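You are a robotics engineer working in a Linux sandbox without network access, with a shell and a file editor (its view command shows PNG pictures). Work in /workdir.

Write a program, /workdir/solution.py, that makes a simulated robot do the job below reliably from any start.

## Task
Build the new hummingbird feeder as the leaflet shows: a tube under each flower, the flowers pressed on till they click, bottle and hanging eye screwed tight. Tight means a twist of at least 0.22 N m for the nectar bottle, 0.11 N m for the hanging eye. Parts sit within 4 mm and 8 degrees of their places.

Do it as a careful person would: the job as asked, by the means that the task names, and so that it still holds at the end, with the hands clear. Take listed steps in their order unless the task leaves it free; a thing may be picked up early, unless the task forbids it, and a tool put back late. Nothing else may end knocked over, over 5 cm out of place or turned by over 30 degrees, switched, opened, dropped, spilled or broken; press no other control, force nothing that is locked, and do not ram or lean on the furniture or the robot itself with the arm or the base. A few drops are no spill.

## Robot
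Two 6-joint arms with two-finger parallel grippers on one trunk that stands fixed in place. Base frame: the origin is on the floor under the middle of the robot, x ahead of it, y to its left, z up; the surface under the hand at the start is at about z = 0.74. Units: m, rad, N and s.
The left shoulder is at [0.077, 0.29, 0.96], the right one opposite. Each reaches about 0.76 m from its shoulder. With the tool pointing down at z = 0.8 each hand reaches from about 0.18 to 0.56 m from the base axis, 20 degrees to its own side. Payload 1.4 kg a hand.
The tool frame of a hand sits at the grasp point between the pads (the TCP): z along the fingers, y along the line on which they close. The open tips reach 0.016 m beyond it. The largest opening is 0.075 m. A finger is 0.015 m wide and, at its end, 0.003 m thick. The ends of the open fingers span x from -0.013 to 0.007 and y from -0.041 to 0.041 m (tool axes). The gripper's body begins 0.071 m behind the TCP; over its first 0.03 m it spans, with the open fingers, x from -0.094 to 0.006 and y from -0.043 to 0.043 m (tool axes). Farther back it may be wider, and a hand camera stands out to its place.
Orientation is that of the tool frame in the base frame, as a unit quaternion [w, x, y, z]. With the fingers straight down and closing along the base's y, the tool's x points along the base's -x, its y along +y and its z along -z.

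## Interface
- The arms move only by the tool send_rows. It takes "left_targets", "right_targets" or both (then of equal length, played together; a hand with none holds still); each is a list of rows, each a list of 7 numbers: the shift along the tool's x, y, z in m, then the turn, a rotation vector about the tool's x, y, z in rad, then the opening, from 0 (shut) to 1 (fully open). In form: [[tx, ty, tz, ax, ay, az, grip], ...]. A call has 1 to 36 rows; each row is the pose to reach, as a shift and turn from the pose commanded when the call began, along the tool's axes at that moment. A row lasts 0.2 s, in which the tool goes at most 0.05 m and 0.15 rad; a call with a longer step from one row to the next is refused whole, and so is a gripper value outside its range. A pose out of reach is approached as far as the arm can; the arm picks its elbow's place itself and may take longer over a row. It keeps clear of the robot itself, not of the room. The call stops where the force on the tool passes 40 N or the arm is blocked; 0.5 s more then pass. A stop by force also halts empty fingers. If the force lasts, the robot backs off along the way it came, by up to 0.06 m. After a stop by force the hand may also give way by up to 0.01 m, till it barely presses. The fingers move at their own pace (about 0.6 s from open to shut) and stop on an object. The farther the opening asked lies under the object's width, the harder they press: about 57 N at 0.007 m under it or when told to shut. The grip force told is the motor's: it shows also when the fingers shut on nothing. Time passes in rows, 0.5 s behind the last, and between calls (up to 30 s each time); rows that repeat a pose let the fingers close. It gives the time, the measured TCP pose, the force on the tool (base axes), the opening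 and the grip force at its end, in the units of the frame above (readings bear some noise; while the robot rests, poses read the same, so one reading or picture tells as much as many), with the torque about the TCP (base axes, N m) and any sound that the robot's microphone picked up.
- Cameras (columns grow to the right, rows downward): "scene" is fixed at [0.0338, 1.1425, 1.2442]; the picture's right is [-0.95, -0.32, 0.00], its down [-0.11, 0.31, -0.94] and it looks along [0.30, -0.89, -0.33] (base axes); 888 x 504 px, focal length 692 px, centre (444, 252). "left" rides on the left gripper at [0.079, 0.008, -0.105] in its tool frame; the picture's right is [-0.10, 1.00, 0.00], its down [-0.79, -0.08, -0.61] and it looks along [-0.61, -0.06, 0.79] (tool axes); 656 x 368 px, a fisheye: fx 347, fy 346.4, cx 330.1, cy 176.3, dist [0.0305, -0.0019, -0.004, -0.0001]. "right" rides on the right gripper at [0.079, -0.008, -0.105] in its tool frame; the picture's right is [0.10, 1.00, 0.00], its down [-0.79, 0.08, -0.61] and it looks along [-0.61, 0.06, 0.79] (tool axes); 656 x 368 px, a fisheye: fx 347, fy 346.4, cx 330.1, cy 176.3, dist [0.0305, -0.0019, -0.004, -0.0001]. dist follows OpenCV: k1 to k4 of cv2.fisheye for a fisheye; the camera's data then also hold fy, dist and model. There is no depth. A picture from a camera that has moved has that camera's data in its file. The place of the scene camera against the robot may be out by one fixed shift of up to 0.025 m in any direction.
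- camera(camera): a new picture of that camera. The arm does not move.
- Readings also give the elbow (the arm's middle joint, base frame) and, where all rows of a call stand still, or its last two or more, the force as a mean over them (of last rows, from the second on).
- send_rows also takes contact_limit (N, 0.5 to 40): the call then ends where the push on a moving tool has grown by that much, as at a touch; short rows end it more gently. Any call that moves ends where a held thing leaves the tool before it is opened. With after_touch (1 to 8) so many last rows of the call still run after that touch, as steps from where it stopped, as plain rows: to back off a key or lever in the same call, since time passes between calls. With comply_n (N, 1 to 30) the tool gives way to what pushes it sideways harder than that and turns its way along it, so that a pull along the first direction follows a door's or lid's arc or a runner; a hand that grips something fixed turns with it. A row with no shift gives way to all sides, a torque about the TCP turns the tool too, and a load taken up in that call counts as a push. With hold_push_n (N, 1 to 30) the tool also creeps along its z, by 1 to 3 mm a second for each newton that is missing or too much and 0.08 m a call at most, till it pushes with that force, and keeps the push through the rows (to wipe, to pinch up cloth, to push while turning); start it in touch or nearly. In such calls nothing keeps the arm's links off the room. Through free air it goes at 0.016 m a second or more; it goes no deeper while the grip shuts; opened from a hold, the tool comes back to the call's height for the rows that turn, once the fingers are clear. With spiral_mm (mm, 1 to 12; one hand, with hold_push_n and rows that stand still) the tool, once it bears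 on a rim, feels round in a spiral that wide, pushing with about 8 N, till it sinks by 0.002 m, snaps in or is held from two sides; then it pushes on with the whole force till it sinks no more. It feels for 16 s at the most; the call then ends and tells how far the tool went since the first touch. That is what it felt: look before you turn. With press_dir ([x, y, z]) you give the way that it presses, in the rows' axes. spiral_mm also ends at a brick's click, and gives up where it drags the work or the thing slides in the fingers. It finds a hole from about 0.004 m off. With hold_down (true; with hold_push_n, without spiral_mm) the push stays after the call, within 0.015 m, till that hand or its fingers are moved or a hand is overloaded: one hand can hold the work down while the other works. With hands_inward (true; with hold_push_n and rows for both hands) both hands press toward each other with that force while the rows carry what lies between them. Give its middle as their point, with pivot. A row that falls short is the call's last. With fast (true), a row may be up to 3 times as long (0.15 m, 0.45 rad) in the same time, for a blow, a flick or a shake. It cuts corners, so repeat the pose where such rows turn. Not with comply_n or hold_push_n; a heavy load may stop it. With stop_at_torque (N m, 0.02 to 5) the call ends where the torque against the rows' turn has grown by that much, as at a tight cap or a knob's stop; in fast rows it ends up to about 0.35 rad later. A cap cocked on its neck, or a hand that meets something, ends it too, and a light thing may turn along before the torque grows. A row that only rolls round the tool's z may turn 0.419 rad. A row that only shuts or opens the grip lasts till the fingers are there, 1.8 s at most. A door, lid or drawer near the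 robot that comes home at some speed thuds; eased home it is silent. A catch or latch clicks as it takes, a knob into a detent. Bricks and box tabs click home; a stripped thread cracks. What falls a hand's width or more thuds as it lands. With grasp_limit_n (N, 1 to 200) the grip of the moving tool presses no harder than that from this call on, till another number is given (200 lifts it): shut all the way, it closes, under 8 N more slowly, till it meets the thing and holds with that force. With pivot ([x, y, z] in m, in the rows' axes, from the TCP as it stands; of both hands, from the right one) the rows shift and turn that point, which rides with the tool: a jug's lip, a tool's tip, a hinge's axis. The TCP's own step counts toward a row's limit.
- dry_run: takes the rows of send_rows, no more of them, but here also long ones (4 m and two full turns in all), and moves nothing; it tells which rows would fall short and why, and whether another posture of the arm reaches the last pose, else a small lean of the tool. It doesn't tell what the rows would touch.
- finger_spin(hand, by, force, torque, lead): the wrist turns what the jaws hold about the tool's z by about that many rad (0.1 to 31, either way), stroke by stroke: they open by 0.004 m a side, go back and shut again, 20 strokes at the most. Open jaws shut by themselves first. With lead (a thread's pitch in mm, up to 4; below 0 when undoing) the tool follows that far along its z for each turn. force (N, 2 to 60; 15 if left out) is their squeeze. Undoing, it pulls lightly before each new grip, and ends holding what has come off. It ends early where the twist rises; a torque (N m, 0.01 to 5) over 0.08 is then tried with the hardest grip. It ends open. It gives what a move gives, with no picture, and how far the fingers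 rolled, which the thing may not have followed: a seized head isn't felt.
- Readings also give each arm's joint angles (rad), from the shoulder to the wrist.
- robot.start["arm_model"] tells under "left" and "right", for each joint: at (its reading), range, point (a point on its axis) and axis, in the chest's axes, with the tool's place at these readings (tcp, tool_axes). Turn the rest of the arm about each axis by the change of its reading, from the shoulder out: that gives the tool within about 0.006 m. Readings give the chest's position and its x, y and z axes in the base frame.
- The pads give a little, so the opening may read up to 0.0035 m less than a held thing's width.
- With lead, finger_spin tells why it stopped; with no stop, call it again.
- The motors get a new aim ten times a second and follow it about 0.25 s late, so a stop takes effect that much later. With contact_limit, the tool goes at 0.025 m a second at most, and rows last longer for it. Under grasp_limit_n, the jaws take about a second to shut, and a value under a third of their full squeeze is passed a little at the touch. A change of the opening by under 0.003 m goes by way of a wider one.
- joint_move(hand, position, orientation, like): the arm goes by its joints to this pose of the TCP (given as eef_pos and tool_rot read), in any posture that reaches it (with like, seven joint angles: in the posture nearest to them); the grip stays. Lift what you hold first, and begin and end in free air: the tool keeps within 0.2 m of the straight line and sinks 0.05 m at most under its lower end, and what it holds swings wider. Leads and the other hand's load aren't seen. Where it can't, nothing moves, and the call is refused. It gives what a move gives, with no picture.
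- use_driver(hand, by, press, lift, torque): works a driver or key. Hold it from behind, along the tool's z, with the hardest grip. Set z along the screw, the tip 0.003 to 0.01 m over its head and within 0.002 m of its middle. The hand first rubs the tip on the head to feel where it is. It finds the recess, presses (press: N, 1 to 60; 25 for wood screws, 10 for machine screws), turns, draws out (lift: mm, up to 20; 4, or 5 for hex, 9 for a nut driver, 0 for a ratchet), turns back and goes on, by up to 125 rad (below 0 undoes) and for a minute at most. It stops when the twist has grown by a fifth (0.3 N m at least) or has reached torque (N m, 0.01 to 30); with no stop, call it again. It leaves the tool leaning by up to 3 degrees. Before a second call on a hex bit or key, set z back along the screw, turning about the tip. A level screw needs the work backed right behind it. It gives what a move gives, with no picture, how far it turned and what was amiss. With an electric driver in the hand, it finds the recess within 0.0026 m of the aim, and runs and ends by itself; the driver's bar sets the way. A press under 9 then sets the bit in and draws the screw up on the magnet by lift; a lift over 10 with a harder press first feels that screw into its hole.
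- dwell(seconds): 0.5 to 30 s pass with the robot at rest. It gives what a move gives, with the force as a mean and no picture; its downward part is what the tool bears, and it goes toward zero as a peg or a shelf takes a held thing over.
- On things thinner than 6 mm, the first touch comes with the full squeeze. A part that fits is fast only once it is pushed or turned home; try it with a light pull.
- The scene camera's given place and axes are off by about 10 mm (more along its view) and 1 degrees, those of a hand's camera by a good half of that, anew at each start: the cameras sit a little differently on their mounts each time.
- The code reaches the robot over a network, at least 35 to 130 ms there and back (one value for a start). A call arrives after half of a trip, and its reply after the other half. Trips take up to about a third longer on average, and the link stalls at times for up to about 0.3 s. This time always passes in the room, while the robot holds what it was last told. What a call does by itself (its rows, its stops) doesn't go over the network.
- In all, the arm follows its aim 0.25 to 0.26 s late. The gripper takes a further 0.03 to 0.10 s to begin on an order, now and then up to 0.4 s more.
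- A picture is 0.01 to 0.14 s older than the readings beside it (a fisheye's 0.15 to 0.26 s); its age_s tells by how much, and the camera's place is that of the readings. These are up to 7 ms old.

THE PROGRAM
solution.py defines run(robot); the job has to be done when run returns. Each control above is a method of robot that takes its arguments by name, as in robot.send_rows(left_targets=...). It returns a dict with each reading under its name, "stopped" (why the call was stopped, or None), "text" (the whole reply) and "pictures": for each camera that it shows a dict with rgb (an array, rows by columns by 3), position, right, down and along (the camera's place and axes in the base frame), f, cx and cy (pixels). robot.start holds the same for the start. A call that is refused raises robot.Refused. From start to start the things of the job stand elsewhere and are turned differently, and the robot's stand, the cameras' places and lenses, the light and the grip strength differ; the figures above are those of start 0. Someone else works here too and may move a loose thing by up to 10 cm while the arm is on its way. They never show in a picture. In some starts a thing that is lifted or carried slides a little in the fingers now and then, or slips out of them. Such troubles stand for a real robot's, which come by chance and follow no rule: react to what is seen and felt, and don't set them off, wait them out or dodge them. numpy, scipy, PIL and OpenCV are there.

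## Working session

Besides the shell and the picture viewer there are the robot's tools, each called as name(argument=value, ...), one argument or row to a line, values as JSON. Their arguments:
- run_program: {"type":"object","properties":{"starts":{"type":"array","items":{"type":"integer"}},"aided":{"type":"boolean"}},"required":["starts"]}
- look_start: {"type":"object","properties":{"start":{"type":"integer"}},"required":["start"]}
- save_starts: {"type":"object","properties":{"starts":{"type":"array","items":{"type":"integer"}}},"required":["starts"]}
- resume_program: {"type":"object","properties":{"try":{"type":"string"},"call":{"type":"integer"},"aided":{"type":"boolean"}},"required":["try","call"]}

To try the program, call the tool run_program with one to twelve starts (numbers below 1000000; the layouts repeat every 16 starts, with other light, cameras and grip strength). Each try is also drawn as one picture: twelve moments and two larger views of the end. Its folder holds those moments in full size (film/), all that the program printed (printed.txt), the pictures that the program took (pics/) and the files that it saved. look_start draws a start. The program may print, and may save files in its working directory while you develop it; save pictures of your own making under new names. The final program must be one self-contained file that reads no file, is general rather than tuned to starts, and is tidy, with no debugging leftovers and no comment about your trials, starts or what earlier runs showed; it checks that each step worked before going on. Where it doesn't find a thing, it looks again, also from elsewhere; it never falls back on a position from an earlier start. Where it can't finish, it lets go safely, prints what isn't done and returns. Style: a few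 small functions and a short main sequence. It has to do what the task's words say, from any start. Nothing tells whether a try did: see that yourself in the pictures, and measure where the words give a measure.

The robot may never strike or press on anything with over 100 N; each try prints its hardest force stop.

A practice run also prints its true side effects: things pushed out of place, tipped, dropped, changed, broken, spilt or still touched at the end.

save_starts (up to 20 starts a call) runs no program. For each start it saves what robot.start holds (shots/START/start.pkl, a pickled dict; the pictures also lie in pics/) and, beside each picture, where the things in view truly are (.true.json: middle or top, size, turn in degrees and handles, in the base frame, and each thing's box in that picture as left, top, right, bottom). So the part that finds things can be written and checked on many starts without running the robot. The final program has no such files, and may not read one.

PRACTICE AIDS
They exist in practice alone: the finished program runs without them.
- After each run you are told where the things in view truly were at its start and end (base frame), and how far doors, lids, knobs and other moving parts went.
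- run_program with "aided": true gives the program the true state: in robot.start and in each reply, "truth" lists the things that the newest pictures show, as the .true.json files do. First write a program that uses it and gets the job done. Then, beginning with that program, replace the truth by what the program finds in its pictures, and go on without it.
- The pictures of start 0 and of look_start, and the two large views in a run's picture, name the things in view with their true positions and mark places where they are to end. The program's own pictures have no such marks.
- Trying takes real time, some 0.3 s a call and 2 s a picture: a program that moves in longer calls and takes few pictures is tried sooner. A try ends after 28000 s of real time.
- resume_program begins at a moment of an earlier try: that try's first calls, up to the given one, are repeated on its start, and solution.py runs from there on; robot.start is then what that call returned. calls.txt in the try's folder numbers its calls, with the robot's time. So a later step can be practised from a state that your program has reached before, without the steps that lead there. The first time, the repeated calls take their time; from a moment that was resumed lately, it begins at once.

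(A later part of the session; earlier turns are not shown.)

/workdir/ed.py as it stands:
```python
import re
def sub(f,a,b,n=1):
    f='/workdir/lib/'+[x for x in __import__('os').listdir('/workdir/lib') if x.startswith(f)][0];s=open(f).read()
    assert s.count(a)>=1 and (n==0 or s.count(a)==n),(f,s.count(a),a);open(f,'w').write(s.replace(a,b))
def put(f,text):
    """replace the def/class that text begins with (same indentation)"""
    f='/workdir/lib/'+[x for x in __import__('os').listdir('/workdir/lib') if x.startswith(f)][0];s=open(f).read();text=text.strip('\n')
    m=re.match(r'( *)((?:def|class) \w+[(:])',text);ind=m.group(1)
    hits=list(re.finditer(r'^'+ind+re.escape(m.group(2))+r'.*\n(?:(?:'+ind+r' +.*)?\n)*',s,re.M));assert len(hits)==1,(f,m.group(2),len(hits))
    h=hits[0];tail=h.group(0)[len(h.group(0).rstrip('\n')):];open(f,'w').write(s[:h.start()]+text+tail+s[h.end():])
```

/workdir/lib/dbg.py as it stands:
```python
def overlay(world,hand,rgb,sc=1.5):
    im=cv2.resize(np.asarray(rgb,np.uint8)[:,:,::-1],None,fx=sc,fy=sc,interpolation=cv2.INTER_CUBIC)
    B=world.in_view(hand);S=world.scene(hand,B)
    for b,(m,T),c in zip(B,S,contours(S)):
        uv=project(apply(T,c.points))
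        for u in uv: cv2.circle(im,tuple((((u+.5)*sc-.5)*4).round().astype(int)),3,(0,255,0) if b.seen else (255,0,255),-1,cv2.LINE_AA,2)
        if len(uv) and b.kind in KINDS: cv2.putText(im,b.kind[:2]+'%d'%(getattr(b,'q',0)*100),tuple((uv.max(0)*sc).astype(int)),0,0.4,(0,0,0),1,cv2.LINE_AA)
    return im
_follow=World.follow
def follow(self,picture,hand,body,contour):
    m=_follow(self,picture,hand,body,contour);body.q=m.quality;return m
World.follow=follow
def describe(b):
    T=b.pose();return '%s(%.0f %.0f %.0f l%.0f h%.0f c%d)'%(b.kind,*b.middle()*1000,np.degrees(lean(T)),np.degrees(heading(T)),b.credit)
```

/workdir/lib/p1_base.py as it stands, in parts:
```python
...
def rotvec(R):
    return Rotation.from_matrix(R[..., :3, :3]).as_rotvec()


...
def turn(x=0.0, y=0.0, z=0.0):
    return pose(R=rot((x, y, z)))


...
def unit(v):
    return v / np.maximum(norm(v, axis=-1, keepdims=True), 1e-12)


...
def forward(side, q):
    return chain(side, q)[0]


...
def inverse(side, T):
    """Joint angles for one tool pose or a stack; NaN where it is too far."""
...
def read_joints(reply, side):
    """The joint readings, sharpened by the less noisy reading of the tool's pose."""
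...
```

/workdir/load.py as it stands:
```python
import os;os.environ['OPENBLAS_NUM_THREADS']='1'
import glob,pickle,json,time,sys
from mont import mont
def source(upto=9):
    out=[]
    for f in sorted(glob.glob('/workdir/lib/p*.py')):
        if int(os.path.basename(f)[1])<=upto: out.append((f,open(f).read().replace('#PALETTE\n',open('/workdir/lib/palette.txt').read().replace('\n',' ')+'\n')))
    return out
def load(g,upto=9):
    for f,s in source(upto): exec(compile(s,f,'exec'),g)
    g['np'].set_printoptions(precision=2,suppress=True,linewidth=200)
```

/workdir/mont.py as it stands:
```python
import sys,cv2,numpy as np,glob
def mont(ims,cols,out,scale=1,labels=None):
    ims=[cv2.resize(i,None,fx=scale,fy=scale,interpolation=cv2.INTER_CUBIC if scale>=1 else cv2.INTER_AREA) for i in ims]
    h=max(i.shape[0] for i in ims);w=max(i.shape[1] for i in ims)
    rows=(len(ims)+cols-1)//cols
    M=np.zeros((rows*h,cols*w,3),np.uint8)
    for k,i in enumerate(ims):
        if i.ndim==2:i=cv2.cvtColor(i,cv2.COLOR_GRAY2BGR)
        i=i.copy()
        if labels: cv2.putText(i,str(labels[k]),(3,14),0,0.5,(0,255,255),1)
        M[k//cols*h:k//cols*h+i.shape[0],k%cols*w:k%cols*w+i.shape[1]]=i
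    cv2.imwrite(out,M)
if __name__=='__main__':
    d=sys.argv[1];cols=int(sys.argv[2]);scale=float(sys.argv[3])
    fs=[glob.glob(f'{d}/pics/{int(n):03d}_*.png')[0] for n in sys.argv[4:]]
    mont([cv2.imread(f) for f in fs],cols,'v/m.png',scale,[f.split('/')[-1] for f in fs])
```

View /workdir/v/m.png

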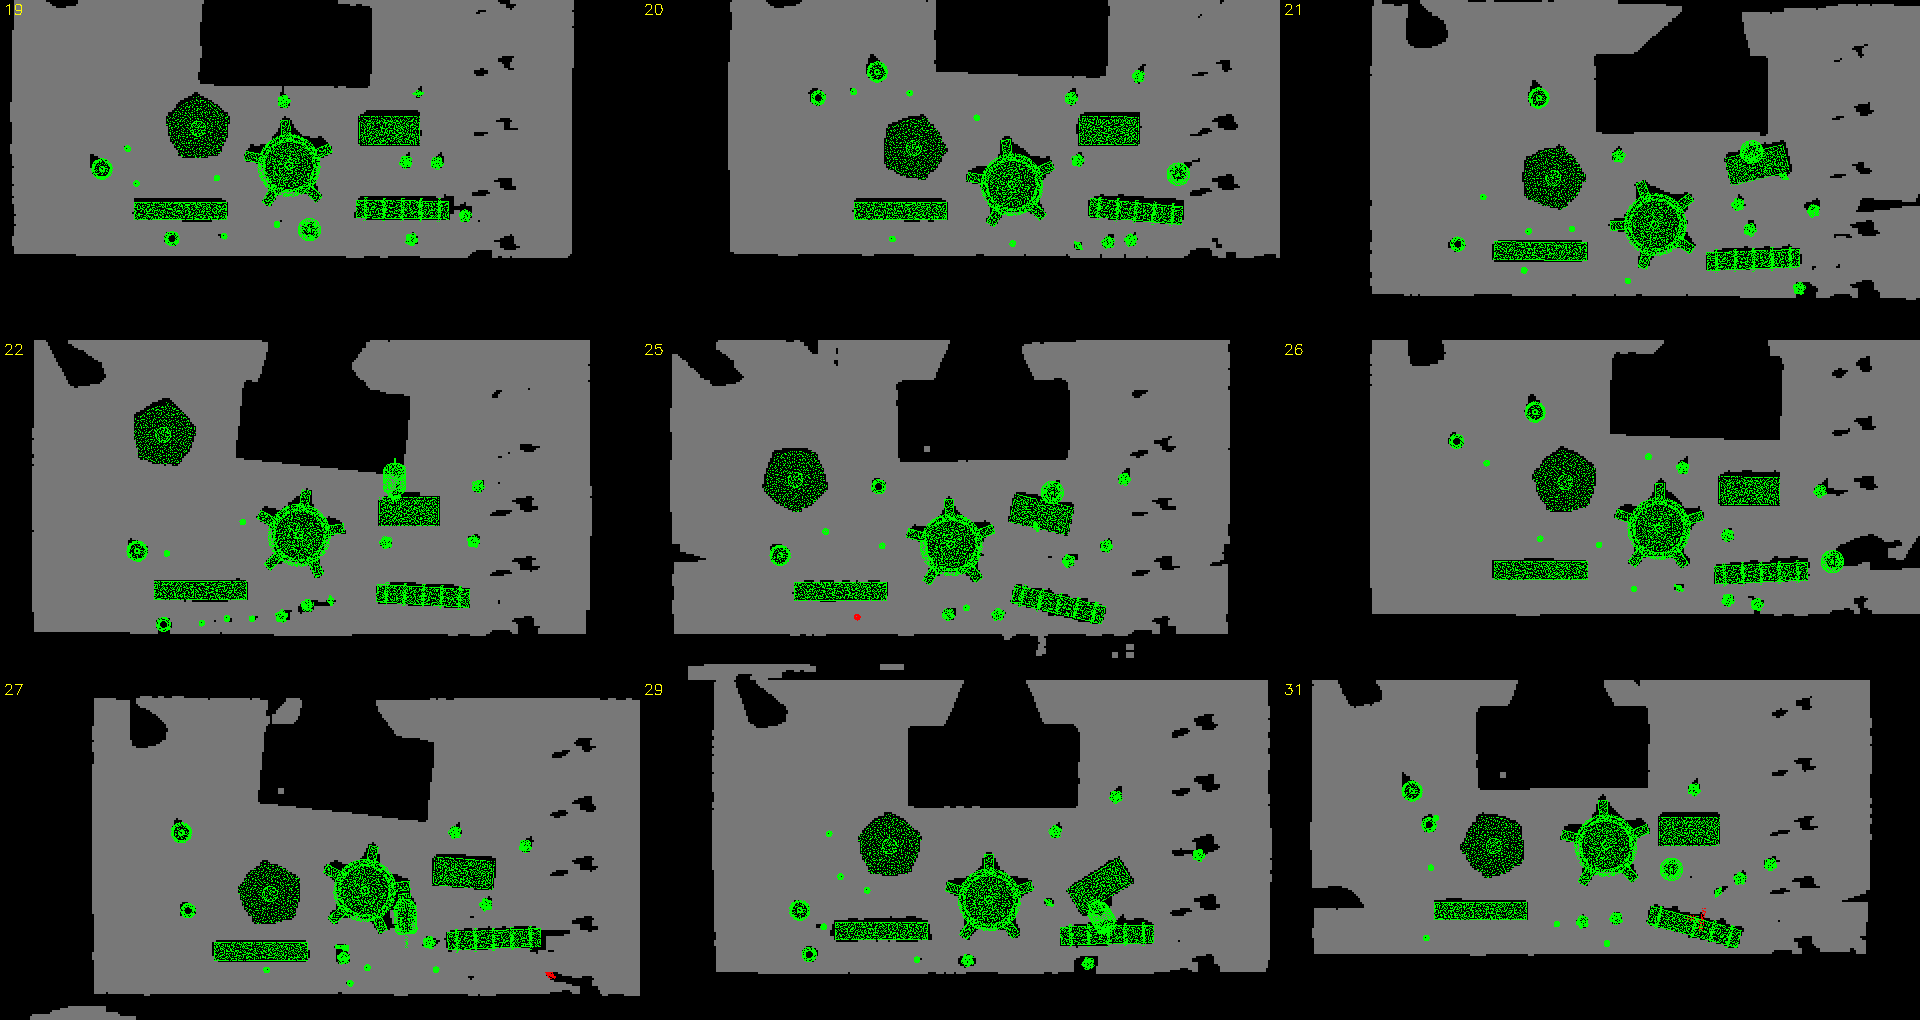

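```bash
cd /workdir
cat > solution.py <<'E'
import sys;sys.path.insert(0,'/workdir')
from load import *
load(globals(),1)
D=np.array([8,22,14,18,16,14])*MM
def run(robot):
    cmd={s:read_joints(robot.start,s) for s in SHOULDER};LOG=[];rng=np.random.default_rng(1)
    def send(P):
        kw={}
        for s,Q in P.items():
            B=inv(forward(s,cmd[s]));kw[s+'_targets']=[[*(T:=B@forward(s,q))[:3,3],*rotvec(T),0.3] for q in Q];cmd[s]=Q[-1]
        o=robot.send_rows(**kw)
        if o['stopped'] or 'reach' in o['text']: print(o['text'])
        return {s:read_joints(o,s) for s in P}
    home={s:at(0.42,SHOULDER[s][1]*.8,0.93)@turn(z=.3)@DOWN for s in SHOULDER}
    m=send({s:np.linspace(cmd[s],inverse(s,home[s]),10) for s in SHOULDER})
    alt=lambda a,n=1:np.repeat(a*(-1.)**np.arange(len(a)),n)
    for rep in range(8):
      for mode in 'ABCDEF':
        for size in (12,3,1):
            P={};G={}
            for s in SHOULDER:
                T=home[s] if size==12 else forward(s,m[s]);g=G[s]=inverse(s,at(*unit(rng.normal(size=3))*size*MM)@T);sg=np.clip((g-m[s])/0.001,-1,1)
                ramp=list(np.linspace(m[s],g,3)[1:]+sg*D)
                tail={'A':[g+sg*D]*2,'B':[g+sg*D*a for a in alt(np.linspace(2.2,1,9))],'C':[g+sg*D*a for a in alt(np.linspace(1.6,0.9,7),2)],
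                      'D':[g+sg*D*a for a in alt(np.linspace(3,1,17))],'E':[g+sg*D*1.25]*2,'F':[g+sg*D*1.6]}[mode]
                P[s]=np.array(ramp+tail+[g])
            m2=send(P)
            for s in SHOULDER: LOG.append((mode,size,s,m[s],G[s],m2[s]))
            m=m2
    pickle.dump(LOG,open('log.pkl','wb'))
    for d in (0,0.01):
        T=at(z=d)@forward('right',m['right']);o=robot.joint_move(hand='right',position=T[:3,3].tolist(),orientation=np.roll(Rotation.from_matrix(T[:3,:3]).as_quat(),1).tolist())
        print(o['t'],(read_joints(o,'right')-inverse('right',T))*1000,o['text'][:60])
E
cat > m1.py <<'E'
from load import *
load(globals(),1)
for f in sorted(glob.glob(f'runs/{sys.argv[1]}_*/log.pkl')):
    L=pickle.load(open(f,'rb'))
    for mode in sorted({l[0] for l in L}):
      out=[]
      for s in SHOULDER:
        v=[l for l in L if l[0]==mode and l[2]==s];e=np.array([l[5]-l[4] for l in v])*1000;c=np.array([(forward(s,l[5])-forward(s,l[4]))[:3,3] for l in v])*1000
        out+=[s[0],e.mean(0).round(),e.std(0).round(1),c.std(0).round(1)]
      print(mode,*out)
E
```

```text
(no output)
```

run_program(
  starts=[0,19],
  aided=true,
)

```text
start 0: the program crashed; ended at 29 s after 11 calls; force stops 0; side effects: none; picture: runs/008_start0/film.png
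truly, at the start (base frame, m): feeder basin middle [0.439, -0.072, 0.773], turned 168.0 degrees; feeder cover middle [0.691, 0.164, 0.751], turned 6.0 degrees; feed tube middle [0.37, 0.402, 0.756], turned 128.0 degrees; feeder perch middle [0.36, -0.263, 0.765], turned -90.0 degrees; feed tube middle [0.281, 0.132, 0.756], turned 107.0 degrees; feeder perch middle [0.36, -0.309, 0.765], turned -90.0 degrees; feed tube middle [0.269, 0.03, 0.756], turned 160.0 degrees; feeder perch middle [0.36, -0.355, 0.765], turned -90.0 degrees; feed tube middle [0.335, 0.379, 0.756], turned -86.0 degrees; feeder perch middle [0.36, -0.401, 0.765], turned -90.0 degrees; feed tube middle [0.314, 0.22, 0.756], turned 134.0 degrees; feeder perch middle [0.36, -0.447, 0.765], turned -90.0 degrees; seal ring middle [0.461, 0.369, 0.743], turned 110.0 degrees; ant moat middle [0.664, 0.349, 0.753], turned -36.0 degrees; feeder flower middle [0.423, -0.361, 0.75], turned -154.0 degrees; feeder flower middle [0.425, -0.425, 0.75], turned -89.0 degrees
truly, at the end (base frame, m): feeder basin middle [0.439, -0.072, 0.773], turned 168.0 degrees; feeder cover middle [0.691, 0.164, 0.751], turned 6.0 degrees; feed tube middle [0.37, 0.402, 0.756], turned 128.0 degrees; feeder perch middle [0.36, -0.263, 0.765], turned -90.0 degrees; feed tube middle [0.281, 0.132, 0.756], turned 107.0 degrees; feeder perch middle [0.36, -0.309, 0.765], turned -90.0 degrees; feed tube middle [0.269, 0.03, 0.756], turned 160.0 degrees; feeder perch middle [0.36, -0.355, 0.765], turned -90.0 degrees; feed tube middle [0.335, 0.379, 0.756], turned -86.0 degrees; feeder perch middle [0.36, -0.401, 0.765], turned -90.0 degrees; feed tube middle [0.314, 0.22, 0.756], turned 134.0 degrees; feeder perch middle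 [0.36, -0.447, 0.765], turned -90.0 degrees; seal ring middle [0.461, 0.369, 0.743], turned 110.0 degrees; ant moat middle [0.664, 0.349, 0.753], turned -36.0 degrees; feeder flower middle [0.423, -0.361, 0.75], turned -154.0 degrees; feeder flower middle [0.425, -0.425, 0.75], turned -89.0 degrees
Traceback (most recent call last):
  File "solution.py", line 27, in run
    m2=send(P)
  File "solution.py", line 11, in send
    o=robot.send_rows(**kw)
Refused: row 4 steps farther than a row can; nothing moved

start 19: the program crashed; ended at 8 s after 5 calls; force stops 0; side effects: none; picture: runs/008_start19/film.png
truly, at the start (base frame, m): feeder basin middle [0.54, 0.076, 0.773], turned -85.0 degrees; feeder cover middle [0.629, 0.302, 0.751], turned -87.0 degrees; feed tube middle [0.357, 0.236, 0.756], turned 154.0 degrees; feeder perch middle [0.425, -0.116, 0.765], turned -91.0 degrees; feed tube middle [0.386, 0.106, 0.756], turned 18.0 degrees; feeder perch middle [0.424, -0.162, 0.765], turned -91.0 degrees; feed tube middle [0.488, 0.455, 0.756], turned -90.0 degrees; feeder perch middle [0.423, -0.208, 0.765], turned -91.0 degrees; feed tube middle [0.575, 0.477, 0.756], turned -113.0 degrees; feeder perch middle [0.423, -0.254, 0.765], turned -91.0 degrees; feed tube middle [0.502, 0.255, 0.756], turned 64.0 degrees; feeder perch middle [0.422, -0.3, 0.765], turned -91.0 degrees; seal ring middle [0.351, 0.366, 0.743], turned 115.0 degrees; ant moat middle [0.525, 0.541, 0.753], turned 36.0 degrees; feeder flower middle [0.539, -0.293, 0.75], turned 62.0 degrees; feeder flower middle [0.693, 0.088, 0.75], turned 0.0 degrees
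truly, at the end (base frame, m): feeder basin middle [0.54, 0.076, 0.773], turned -85.0 degrees; feeder cover middle [0.629, 0.302, 0.751], turned -87.0 degrees; feed tube middle [0.357, 0.236, 0.756], turned 154.0 degrees; feeder perch middle [0.425, -0.116, 0.765], turned -91.0 degrees; feed tube middle [0.386, 0.106, 0.756], turned 18.0 degrees; feeder perch middle [0.424, -0.162, 0.765], turned -91.0 degrees; feed tube middle [0.488, 0.455, 0.756], turned -90.0 degrees; feeder perch middle [0.423, -0.208, 0.765], turned -91.0 degrees; feed tube middle [0.575, 0.477, 0.756], turned -113.0 degrees; feeder perch middle [0.423, -0.254, 0.765], turned -91.0 degrees; feed tube middle [0.502, 0.255, 0.756], turned 64.0 degrees; feeder perch middle [0.422, -0.3, 0.765], turned -91.0 degrees; seal ring middle [0.351, 0.366, 0.743], turned 115.0 degrees; ant moat middle [0.525, 0.541, 0.753], turned 36.0 degrees; feeder flower middle [0.539, -0.293, 0.75], turned 62.0 degrees; feeder flower middle [0.693, 0.088, 0.75], turned 0.0 degrees
Traceback (most recent call last):
  File "solution.py", line 27, in run
    m2=send(P)
  File "solution.py", line 11, in send
    o=robot.send_rows(**kw)
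Refused: row 4 steps farther than a row can; nothing moved
```

```bash
cd /workdir; python3 m1.py 008
```

```text
(no output)
```

```bash
cd /workdir; sed -i 's/        o=robot.send_rows(\*\*kw)/        try: o=robot.send_rows(**kw)\n        except robot.Refused: o=robot.send_rows(fast=True,**kw)/' solution.py
```

```text
(no output)
```

run_program(
  starts=[19],
  aided=true,
)

```text
start 19: the program ran to its end; ended at 407 s after 174 calls; force stops 0; side effects: none; picture: runs/009_start19/film.png
truly, at the start (base frame, m): feeder basin middle [0.54, 0.076, 0.773], turned -85.0 degrees; feeder cover middle [0.629, 0.302, 0.751], turned -87.0 degrees; feed tube middle [0.357, 0.236, 0.756], turned 154.0 degrees; feeder perch middle [0.425, -0.116, 0.765], turned -91.0 degrees; feed tube middle [0.386, 0.106, 0.756], turned 18.0 degrees; feeder perch middle [0.424, -0.162, 0.765], turned -91.0 degrees; feed tube middle [0.488, 0.455, 0.756], turned -90.0 degrees; feeder perch middle [0.423, -0.208, 0.765], turned -91.0 degrees; feed tube middle [0.575, 0.477, 0.756], turned -113.0 degrees; feeder perch middle [0.423, -0.254, 0.765], turned -91.0 degrees; feed tube middle [0.502, 0.255, 0.756], turned 64.0 degrees; feeder perch middle [0.422, -0.3, 0.765], turned -91.0 degrees; seal ring middle [0.351, 0.366, 0.743], turned 115.0 degrees; ant moat middle [0.525, 0.541, 0.753], turned 36.0 degrees; feeder flower middle [0.539, -0.293, 0.75], turned 62.0 degrees; feeder flower middle [0.693, 0.088, 0.75], turned 0.0 degrees
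truly, at the end (base frame, m): feeder basin middle [0.54, 0.076, 0.773], turned -85.0 degrees; feeder cover middle [0.629, 0.302, 0.751], turned -87.0 degrees; feed tube middle [0.357, 0.236, 0.756], turned 154.0 degrees; feeder perch middle [0.425, -0.116, 0.765], turned -91.0 degrees; feed tube middle [0.386, 0.106, 0.756], turned 18.0 degrees; feeder perch middle [0.424, -0.162, 0.765], turned -91.0 degrees; feed tube middle [0.488, 0.455, 0.756], turned -90.0 degrees; feeder perch middle [0.423, -0.208, 0.765], turned -91.0 degrees; feed tube middle [0.575, 0.477, 0.756], turned -113.0 degrees; feeder perch middle [0.423, -0.254, 0.765], turned -91.0 degrees; feed tube middle [0.502, 0.255, 0.756], turned 64.0 degrees; feeder perch middle [0.422, -0.3, 0.765], turned -91.0 degrees; seal ring middle [0.351, 0.366, 0.743], turned 115.0 degrees; ant moat middle [0.525, 0.541, 0.753], turned 36.0 degrees; feeder flower middle [0.539, -0.293, 0.75], turned 62.0 degrees; feeder flower middle [0.693, 0.088, 0.75], turned 0.0 degrees
406.1 [-0.81  0.95 -1.56  1.47  0.34 -0.31] t: 406.1
left_eef_pos: [0.4258, 0.2318, 0.9261]
left_tool_ro
407.0 [ -1.15   4.29  18.77 -16.75   0.79   0.13] t: 407.0
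left_eef_pos: [0.4258, 0.2318, 0.9261]
left_tool_ro
```

```bash
cd /workdir; python3 m1.py 009
```

```text
A l [ 1.  2.  2. -2. -0.  0.] [1.7 3.8 5.6 3.2 1.4 3.7] [0.9 0.6 1.1] r [0. 1. 4. 0. 0. 1.] [2.1 2.7 3.7 5.2 1.2 2.6] [1.3 0.7 1. ]
B l [ 0.  1.  4. -2. -0.  1.] [1.3 6.8 6.6 4.2 1.9 2.7] [0.9 0.6 1.8] r [-0.  5.  2. -1. -1.  1.] [1.7 6.2 4.  3.1 1.4 2.8] [0.8 0.7 2.1]
C l [-0.  4.  4. -2. -0.  1.] [1.2 4.5 5.2 3.4 0.9 1.8] [1.  0.5 1.3] r [ 1.  4.  2. -1. -0.  2.] [1.7 3.  6.5 4.4 0.8 1.7] [1.1 0.7 1.5]
D l [ 0. -0.  5. -2. -0.  1.] [1.7 5.1 6.9 4.9 1.2 2.2] [1.  0.7 1.9] r [ 0.  5.  3. -1.  1.  2.] [2.  6.1 4.8 3.3 1.3 2. ] [0.6 0.8 1.7]
E l [ 1.  2.  4. -2. -0.  1.] [1.6 2.9 5.7 5.5 1.7 4.6] [1.2 0.6 1.1] r [ 0.  2.  3. -0.  0.  1.] [1.8 3.4 5.6 7.1 1.1 2.8] [1.8 0.8 1.6]
F l [-0.  2.  4. -1.  0.  0.] [1.8 3.2 4.6 3.8 1.8 4.8] [1.2 0.8 1.4] r [ 0.  2.  2. -1.  0.  0.] [1.5 3.  4.6 6.2 1.1 3.8] [1.7 0.7 1.4]
```

```bash
cd /workdir; cat > m2.py <<'E'
from load import *
load(globals(),1)
L=pickle.load(open('runs/009_start19/log.pkl','rb'))
for l in [l for l in L if l[0]=='A'][:30]: print(l[1],l[2][0],((l[4]-l[3])*1000).round(),((l[5]-l[4])*1000).round(),((forward(l[2],l[5])-forward(l[2],l[4]))[:3,3]*1000).round(1))
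for mode in 'AEF':
    v=[l for l in L if l[0]==mode];S=np.array([np.r_[np.clip((l[4]-l[3])*1000,-1,1),1] for l in v]);E=np.array([l[5]-l[4] for l in v])*1000
    C=np.linalg.lstsq(S,E,rcond=None)[0];print(mode,C.T.round(1).tolist(),(E-S@C).std(0))
E
python3 m2.py
```

```text
12 l [ 27.  28. -51.   1.   7.  32.] [-1.  1. -2.  2. -3.  3.] [-0.1  0.4 -0.1]
12 r [ 25. -11.  12. -11.  -3.  41.] [ 1.  8. -0. -4.  2.  3.] [ 0.8  0.4 -2.8]
3 l [ 4. -9.  9.  0. -0.  4.] [ 1.  8. -8.  1. -2.  6.] [ 1.5  0.8 -0.9]
3 r [ -0.   5. -18.  13.   0.  -0.] [0. 4. 5. 3. 0. 1.] [-2.2 -0.4 -2.3]
1 l [-1. -3.  7. -4.  0. -1.] [ 0.  3. -7.  3.  0.  1.] [ 1.  -0.   0.4]
1 r [-0.  4. -4.  0.  0. -0.] [-0. -2.  4. -1.  1.  1.] [-0.9 -0.4 -0.2]
12 l [ -8.   3. -21.  -3.  -4. -10.] [ 2. -2.  6. -3.  0. -2.] [-0.5  0.9 -0.7]
12 r [-11. -16. -87.  92.  -3.  -7.] [ 5.  1. -1.  8.  3.  5.] [-2.1  1.2  0.3]
3 l [  0.   1.  10. -11.  -0.   0.] [ 3.  3. -6.  1.  1.  0.] [1.3 0.9 0.1]
3 r [ -6.   3. -10.   8.   0.  -6.] [ 1. -0.  5.  7. -0. -2.] [-2.9 -0.2 -0.7]
1 l [-1.  2. -1. -2. -0. -1.] [ 2. -1. -1. -6.  0. -3.] [1.7 0.2 0.3]
1 r [ 2.  2. -1. -0. -0.  2.] [-2. -2.  4. -1. -0.  3.] [-0.8 -0.7 -0.4]
12 l [  4. -43. 112. -73.  -4.   9.] [-4. 10. -4.  1.  0.  1.] [ 0.  -1.3 -2.4]
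12 r [ 12. -57.  27.  13.  -2.  17.] [-4. -0.  1.  9. -2.  0.] [-2.1 -1.7  0.2]
3 l [ -2.  -4.  16. -12.   0.  -2.] [ 0.  4.  3. -2.  2. -5.] [-0.3 -0.3 -2. ]
3 r [-6. -7.  6.  1.  0. -6.] [ 2.  2.  5. -1.  1. -3.] [-1.1  0.4 -1.6]
1 l [-2. -3.  4. -1.  0. -2.] [ 1.  3.  1. -0.  0. -4.] [-0.1  0.3 -1.1]
1 r [-1.  1.  3. -3.  0. -1.] [  2.  -1.  12. -12.   0.   1.] [-0.2  0.5 -2.8]
12 l [-29. -47.  85. -45.   5. -32.] [ 3. 11. -7.  3. -0.  1.] [ 0.8  0.9 -2.2]
12 r [  7. -36.  36.   3.  -1.  10.] [-1. -1.  5.  2. -1.  0.] [-1.8 -0.5 -0.6]
3 l [  1.  11. -22.  11.  -0.   1.] [ 3. -2.  8. -4. -0.  9.] [-0.9  1.7 -1.1]
3 r [  4. -11.  16.  -6.  -0.   4.] [-1.  8. -3. -4.  1.  5.] [ 1.4 -0.1 -2.4]
1 l [ 1.  1.  2. -3. -0.  1.] [-1. -2. 12. -9.  1.  5.] [-1.2 -0.1 -2.2]
1 r [-2.  0. -2.  2.  0. -2.] [-1.  1.  1.  2.  0. -1.] [-0.7 -0.5 -0.5]
12 l [  -5.   88. -125.   30.   -2.   -7.] [-1.  1. 11. -5. -0. -5.] [-1.6 -0.3 -2.8]
12 r [ -9. -33.  31.  -8.   2. -22.] [ 5.  1.  2. -0.  2.  3.] [-0.7  1.3 -0.6]
3 l [-5. -7. 15. -8.  0. -5.] [ 1.  5.  5. -6. -1. -2.] [ 0.   0.4 -3.2]
3 r [ 5. -4. -3.  7. -0.  5.] [-3.  2.  4.  5. -0.  3.] [-2.1 -1.3 -1.2]
1 l [ 1.  4. -4.  0. -0.  1.] [2. 1. 2. 1. 1. 5.] [-0.7  0.8 -0.6]
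1 r [ 1.  0. -4.  4. -0.  1.] [-2.  1.  2. -2.  0.  1.] [-0.1 -0.7 -1. ]
A [[-0.7, 0.3, 0.2, -0.0, 0.8, -0.3, 0.5], [0.1, -2.2, -0.7, -1.4, 0.2, 0.7, 1.6], [0.2, 2.9, 0.8, 1.3, -1.3, -1.1, 2.8], [0.5, -1.8, -0.4, 2.6, 0.2, -0.0, -0.8], [-1.5, -0.2, -0.1, -0.4, -0.1, 1.1, -0.0], [0.6, -0.8, -0.6, 0.1, 1.8, 1.6, 1.1]] [1.55 2.54 4.09 3.34 1.13 2.26]
E [[1.4, 0.3, 0.1, -0.5, 1.0, -1.9, 0.5], [-1.4, 0.4, -0.5, -1.6, 1.8, 0.9, 2.2], [-6.4, 0.8, -0.0, 0.8, -1.1, 7.7, 3.6], [3.8, -1.8, -0.2, 4.6, 0.9, -3.6, -1.2], [0.1, -0.2, 0.0, -0.1, 1.5, -0.5, 0.2], [0.8, -0.4, -0.3, -0.8, 0.2, 2.8, 1.1]] [1.44 2.71 5.04 3.95 1.08 2.08]
F [[-0.5, 0.0, -0.1, -0.1, -0.3, 0.6, 0.0], [-2.7, 1.0, 0.1, -0.6, -1.3, 3.1, 2.7], [0.4, 3.4, 3.8, 2.0, 1.0, -0.9, 3.5], [-2.4, -2.1, -0.1, 4.9, -0.2, 3.1, -1.4], [-0.4, -0.2, -0.5, -0.2, 2.4, 0.3, -0.0], [-0.3, -1.0, -0.7, -0.2, 0.6, 4.5, 1.0]] [1.63 2.7  3.99 2.96 0.96 2.39]
```

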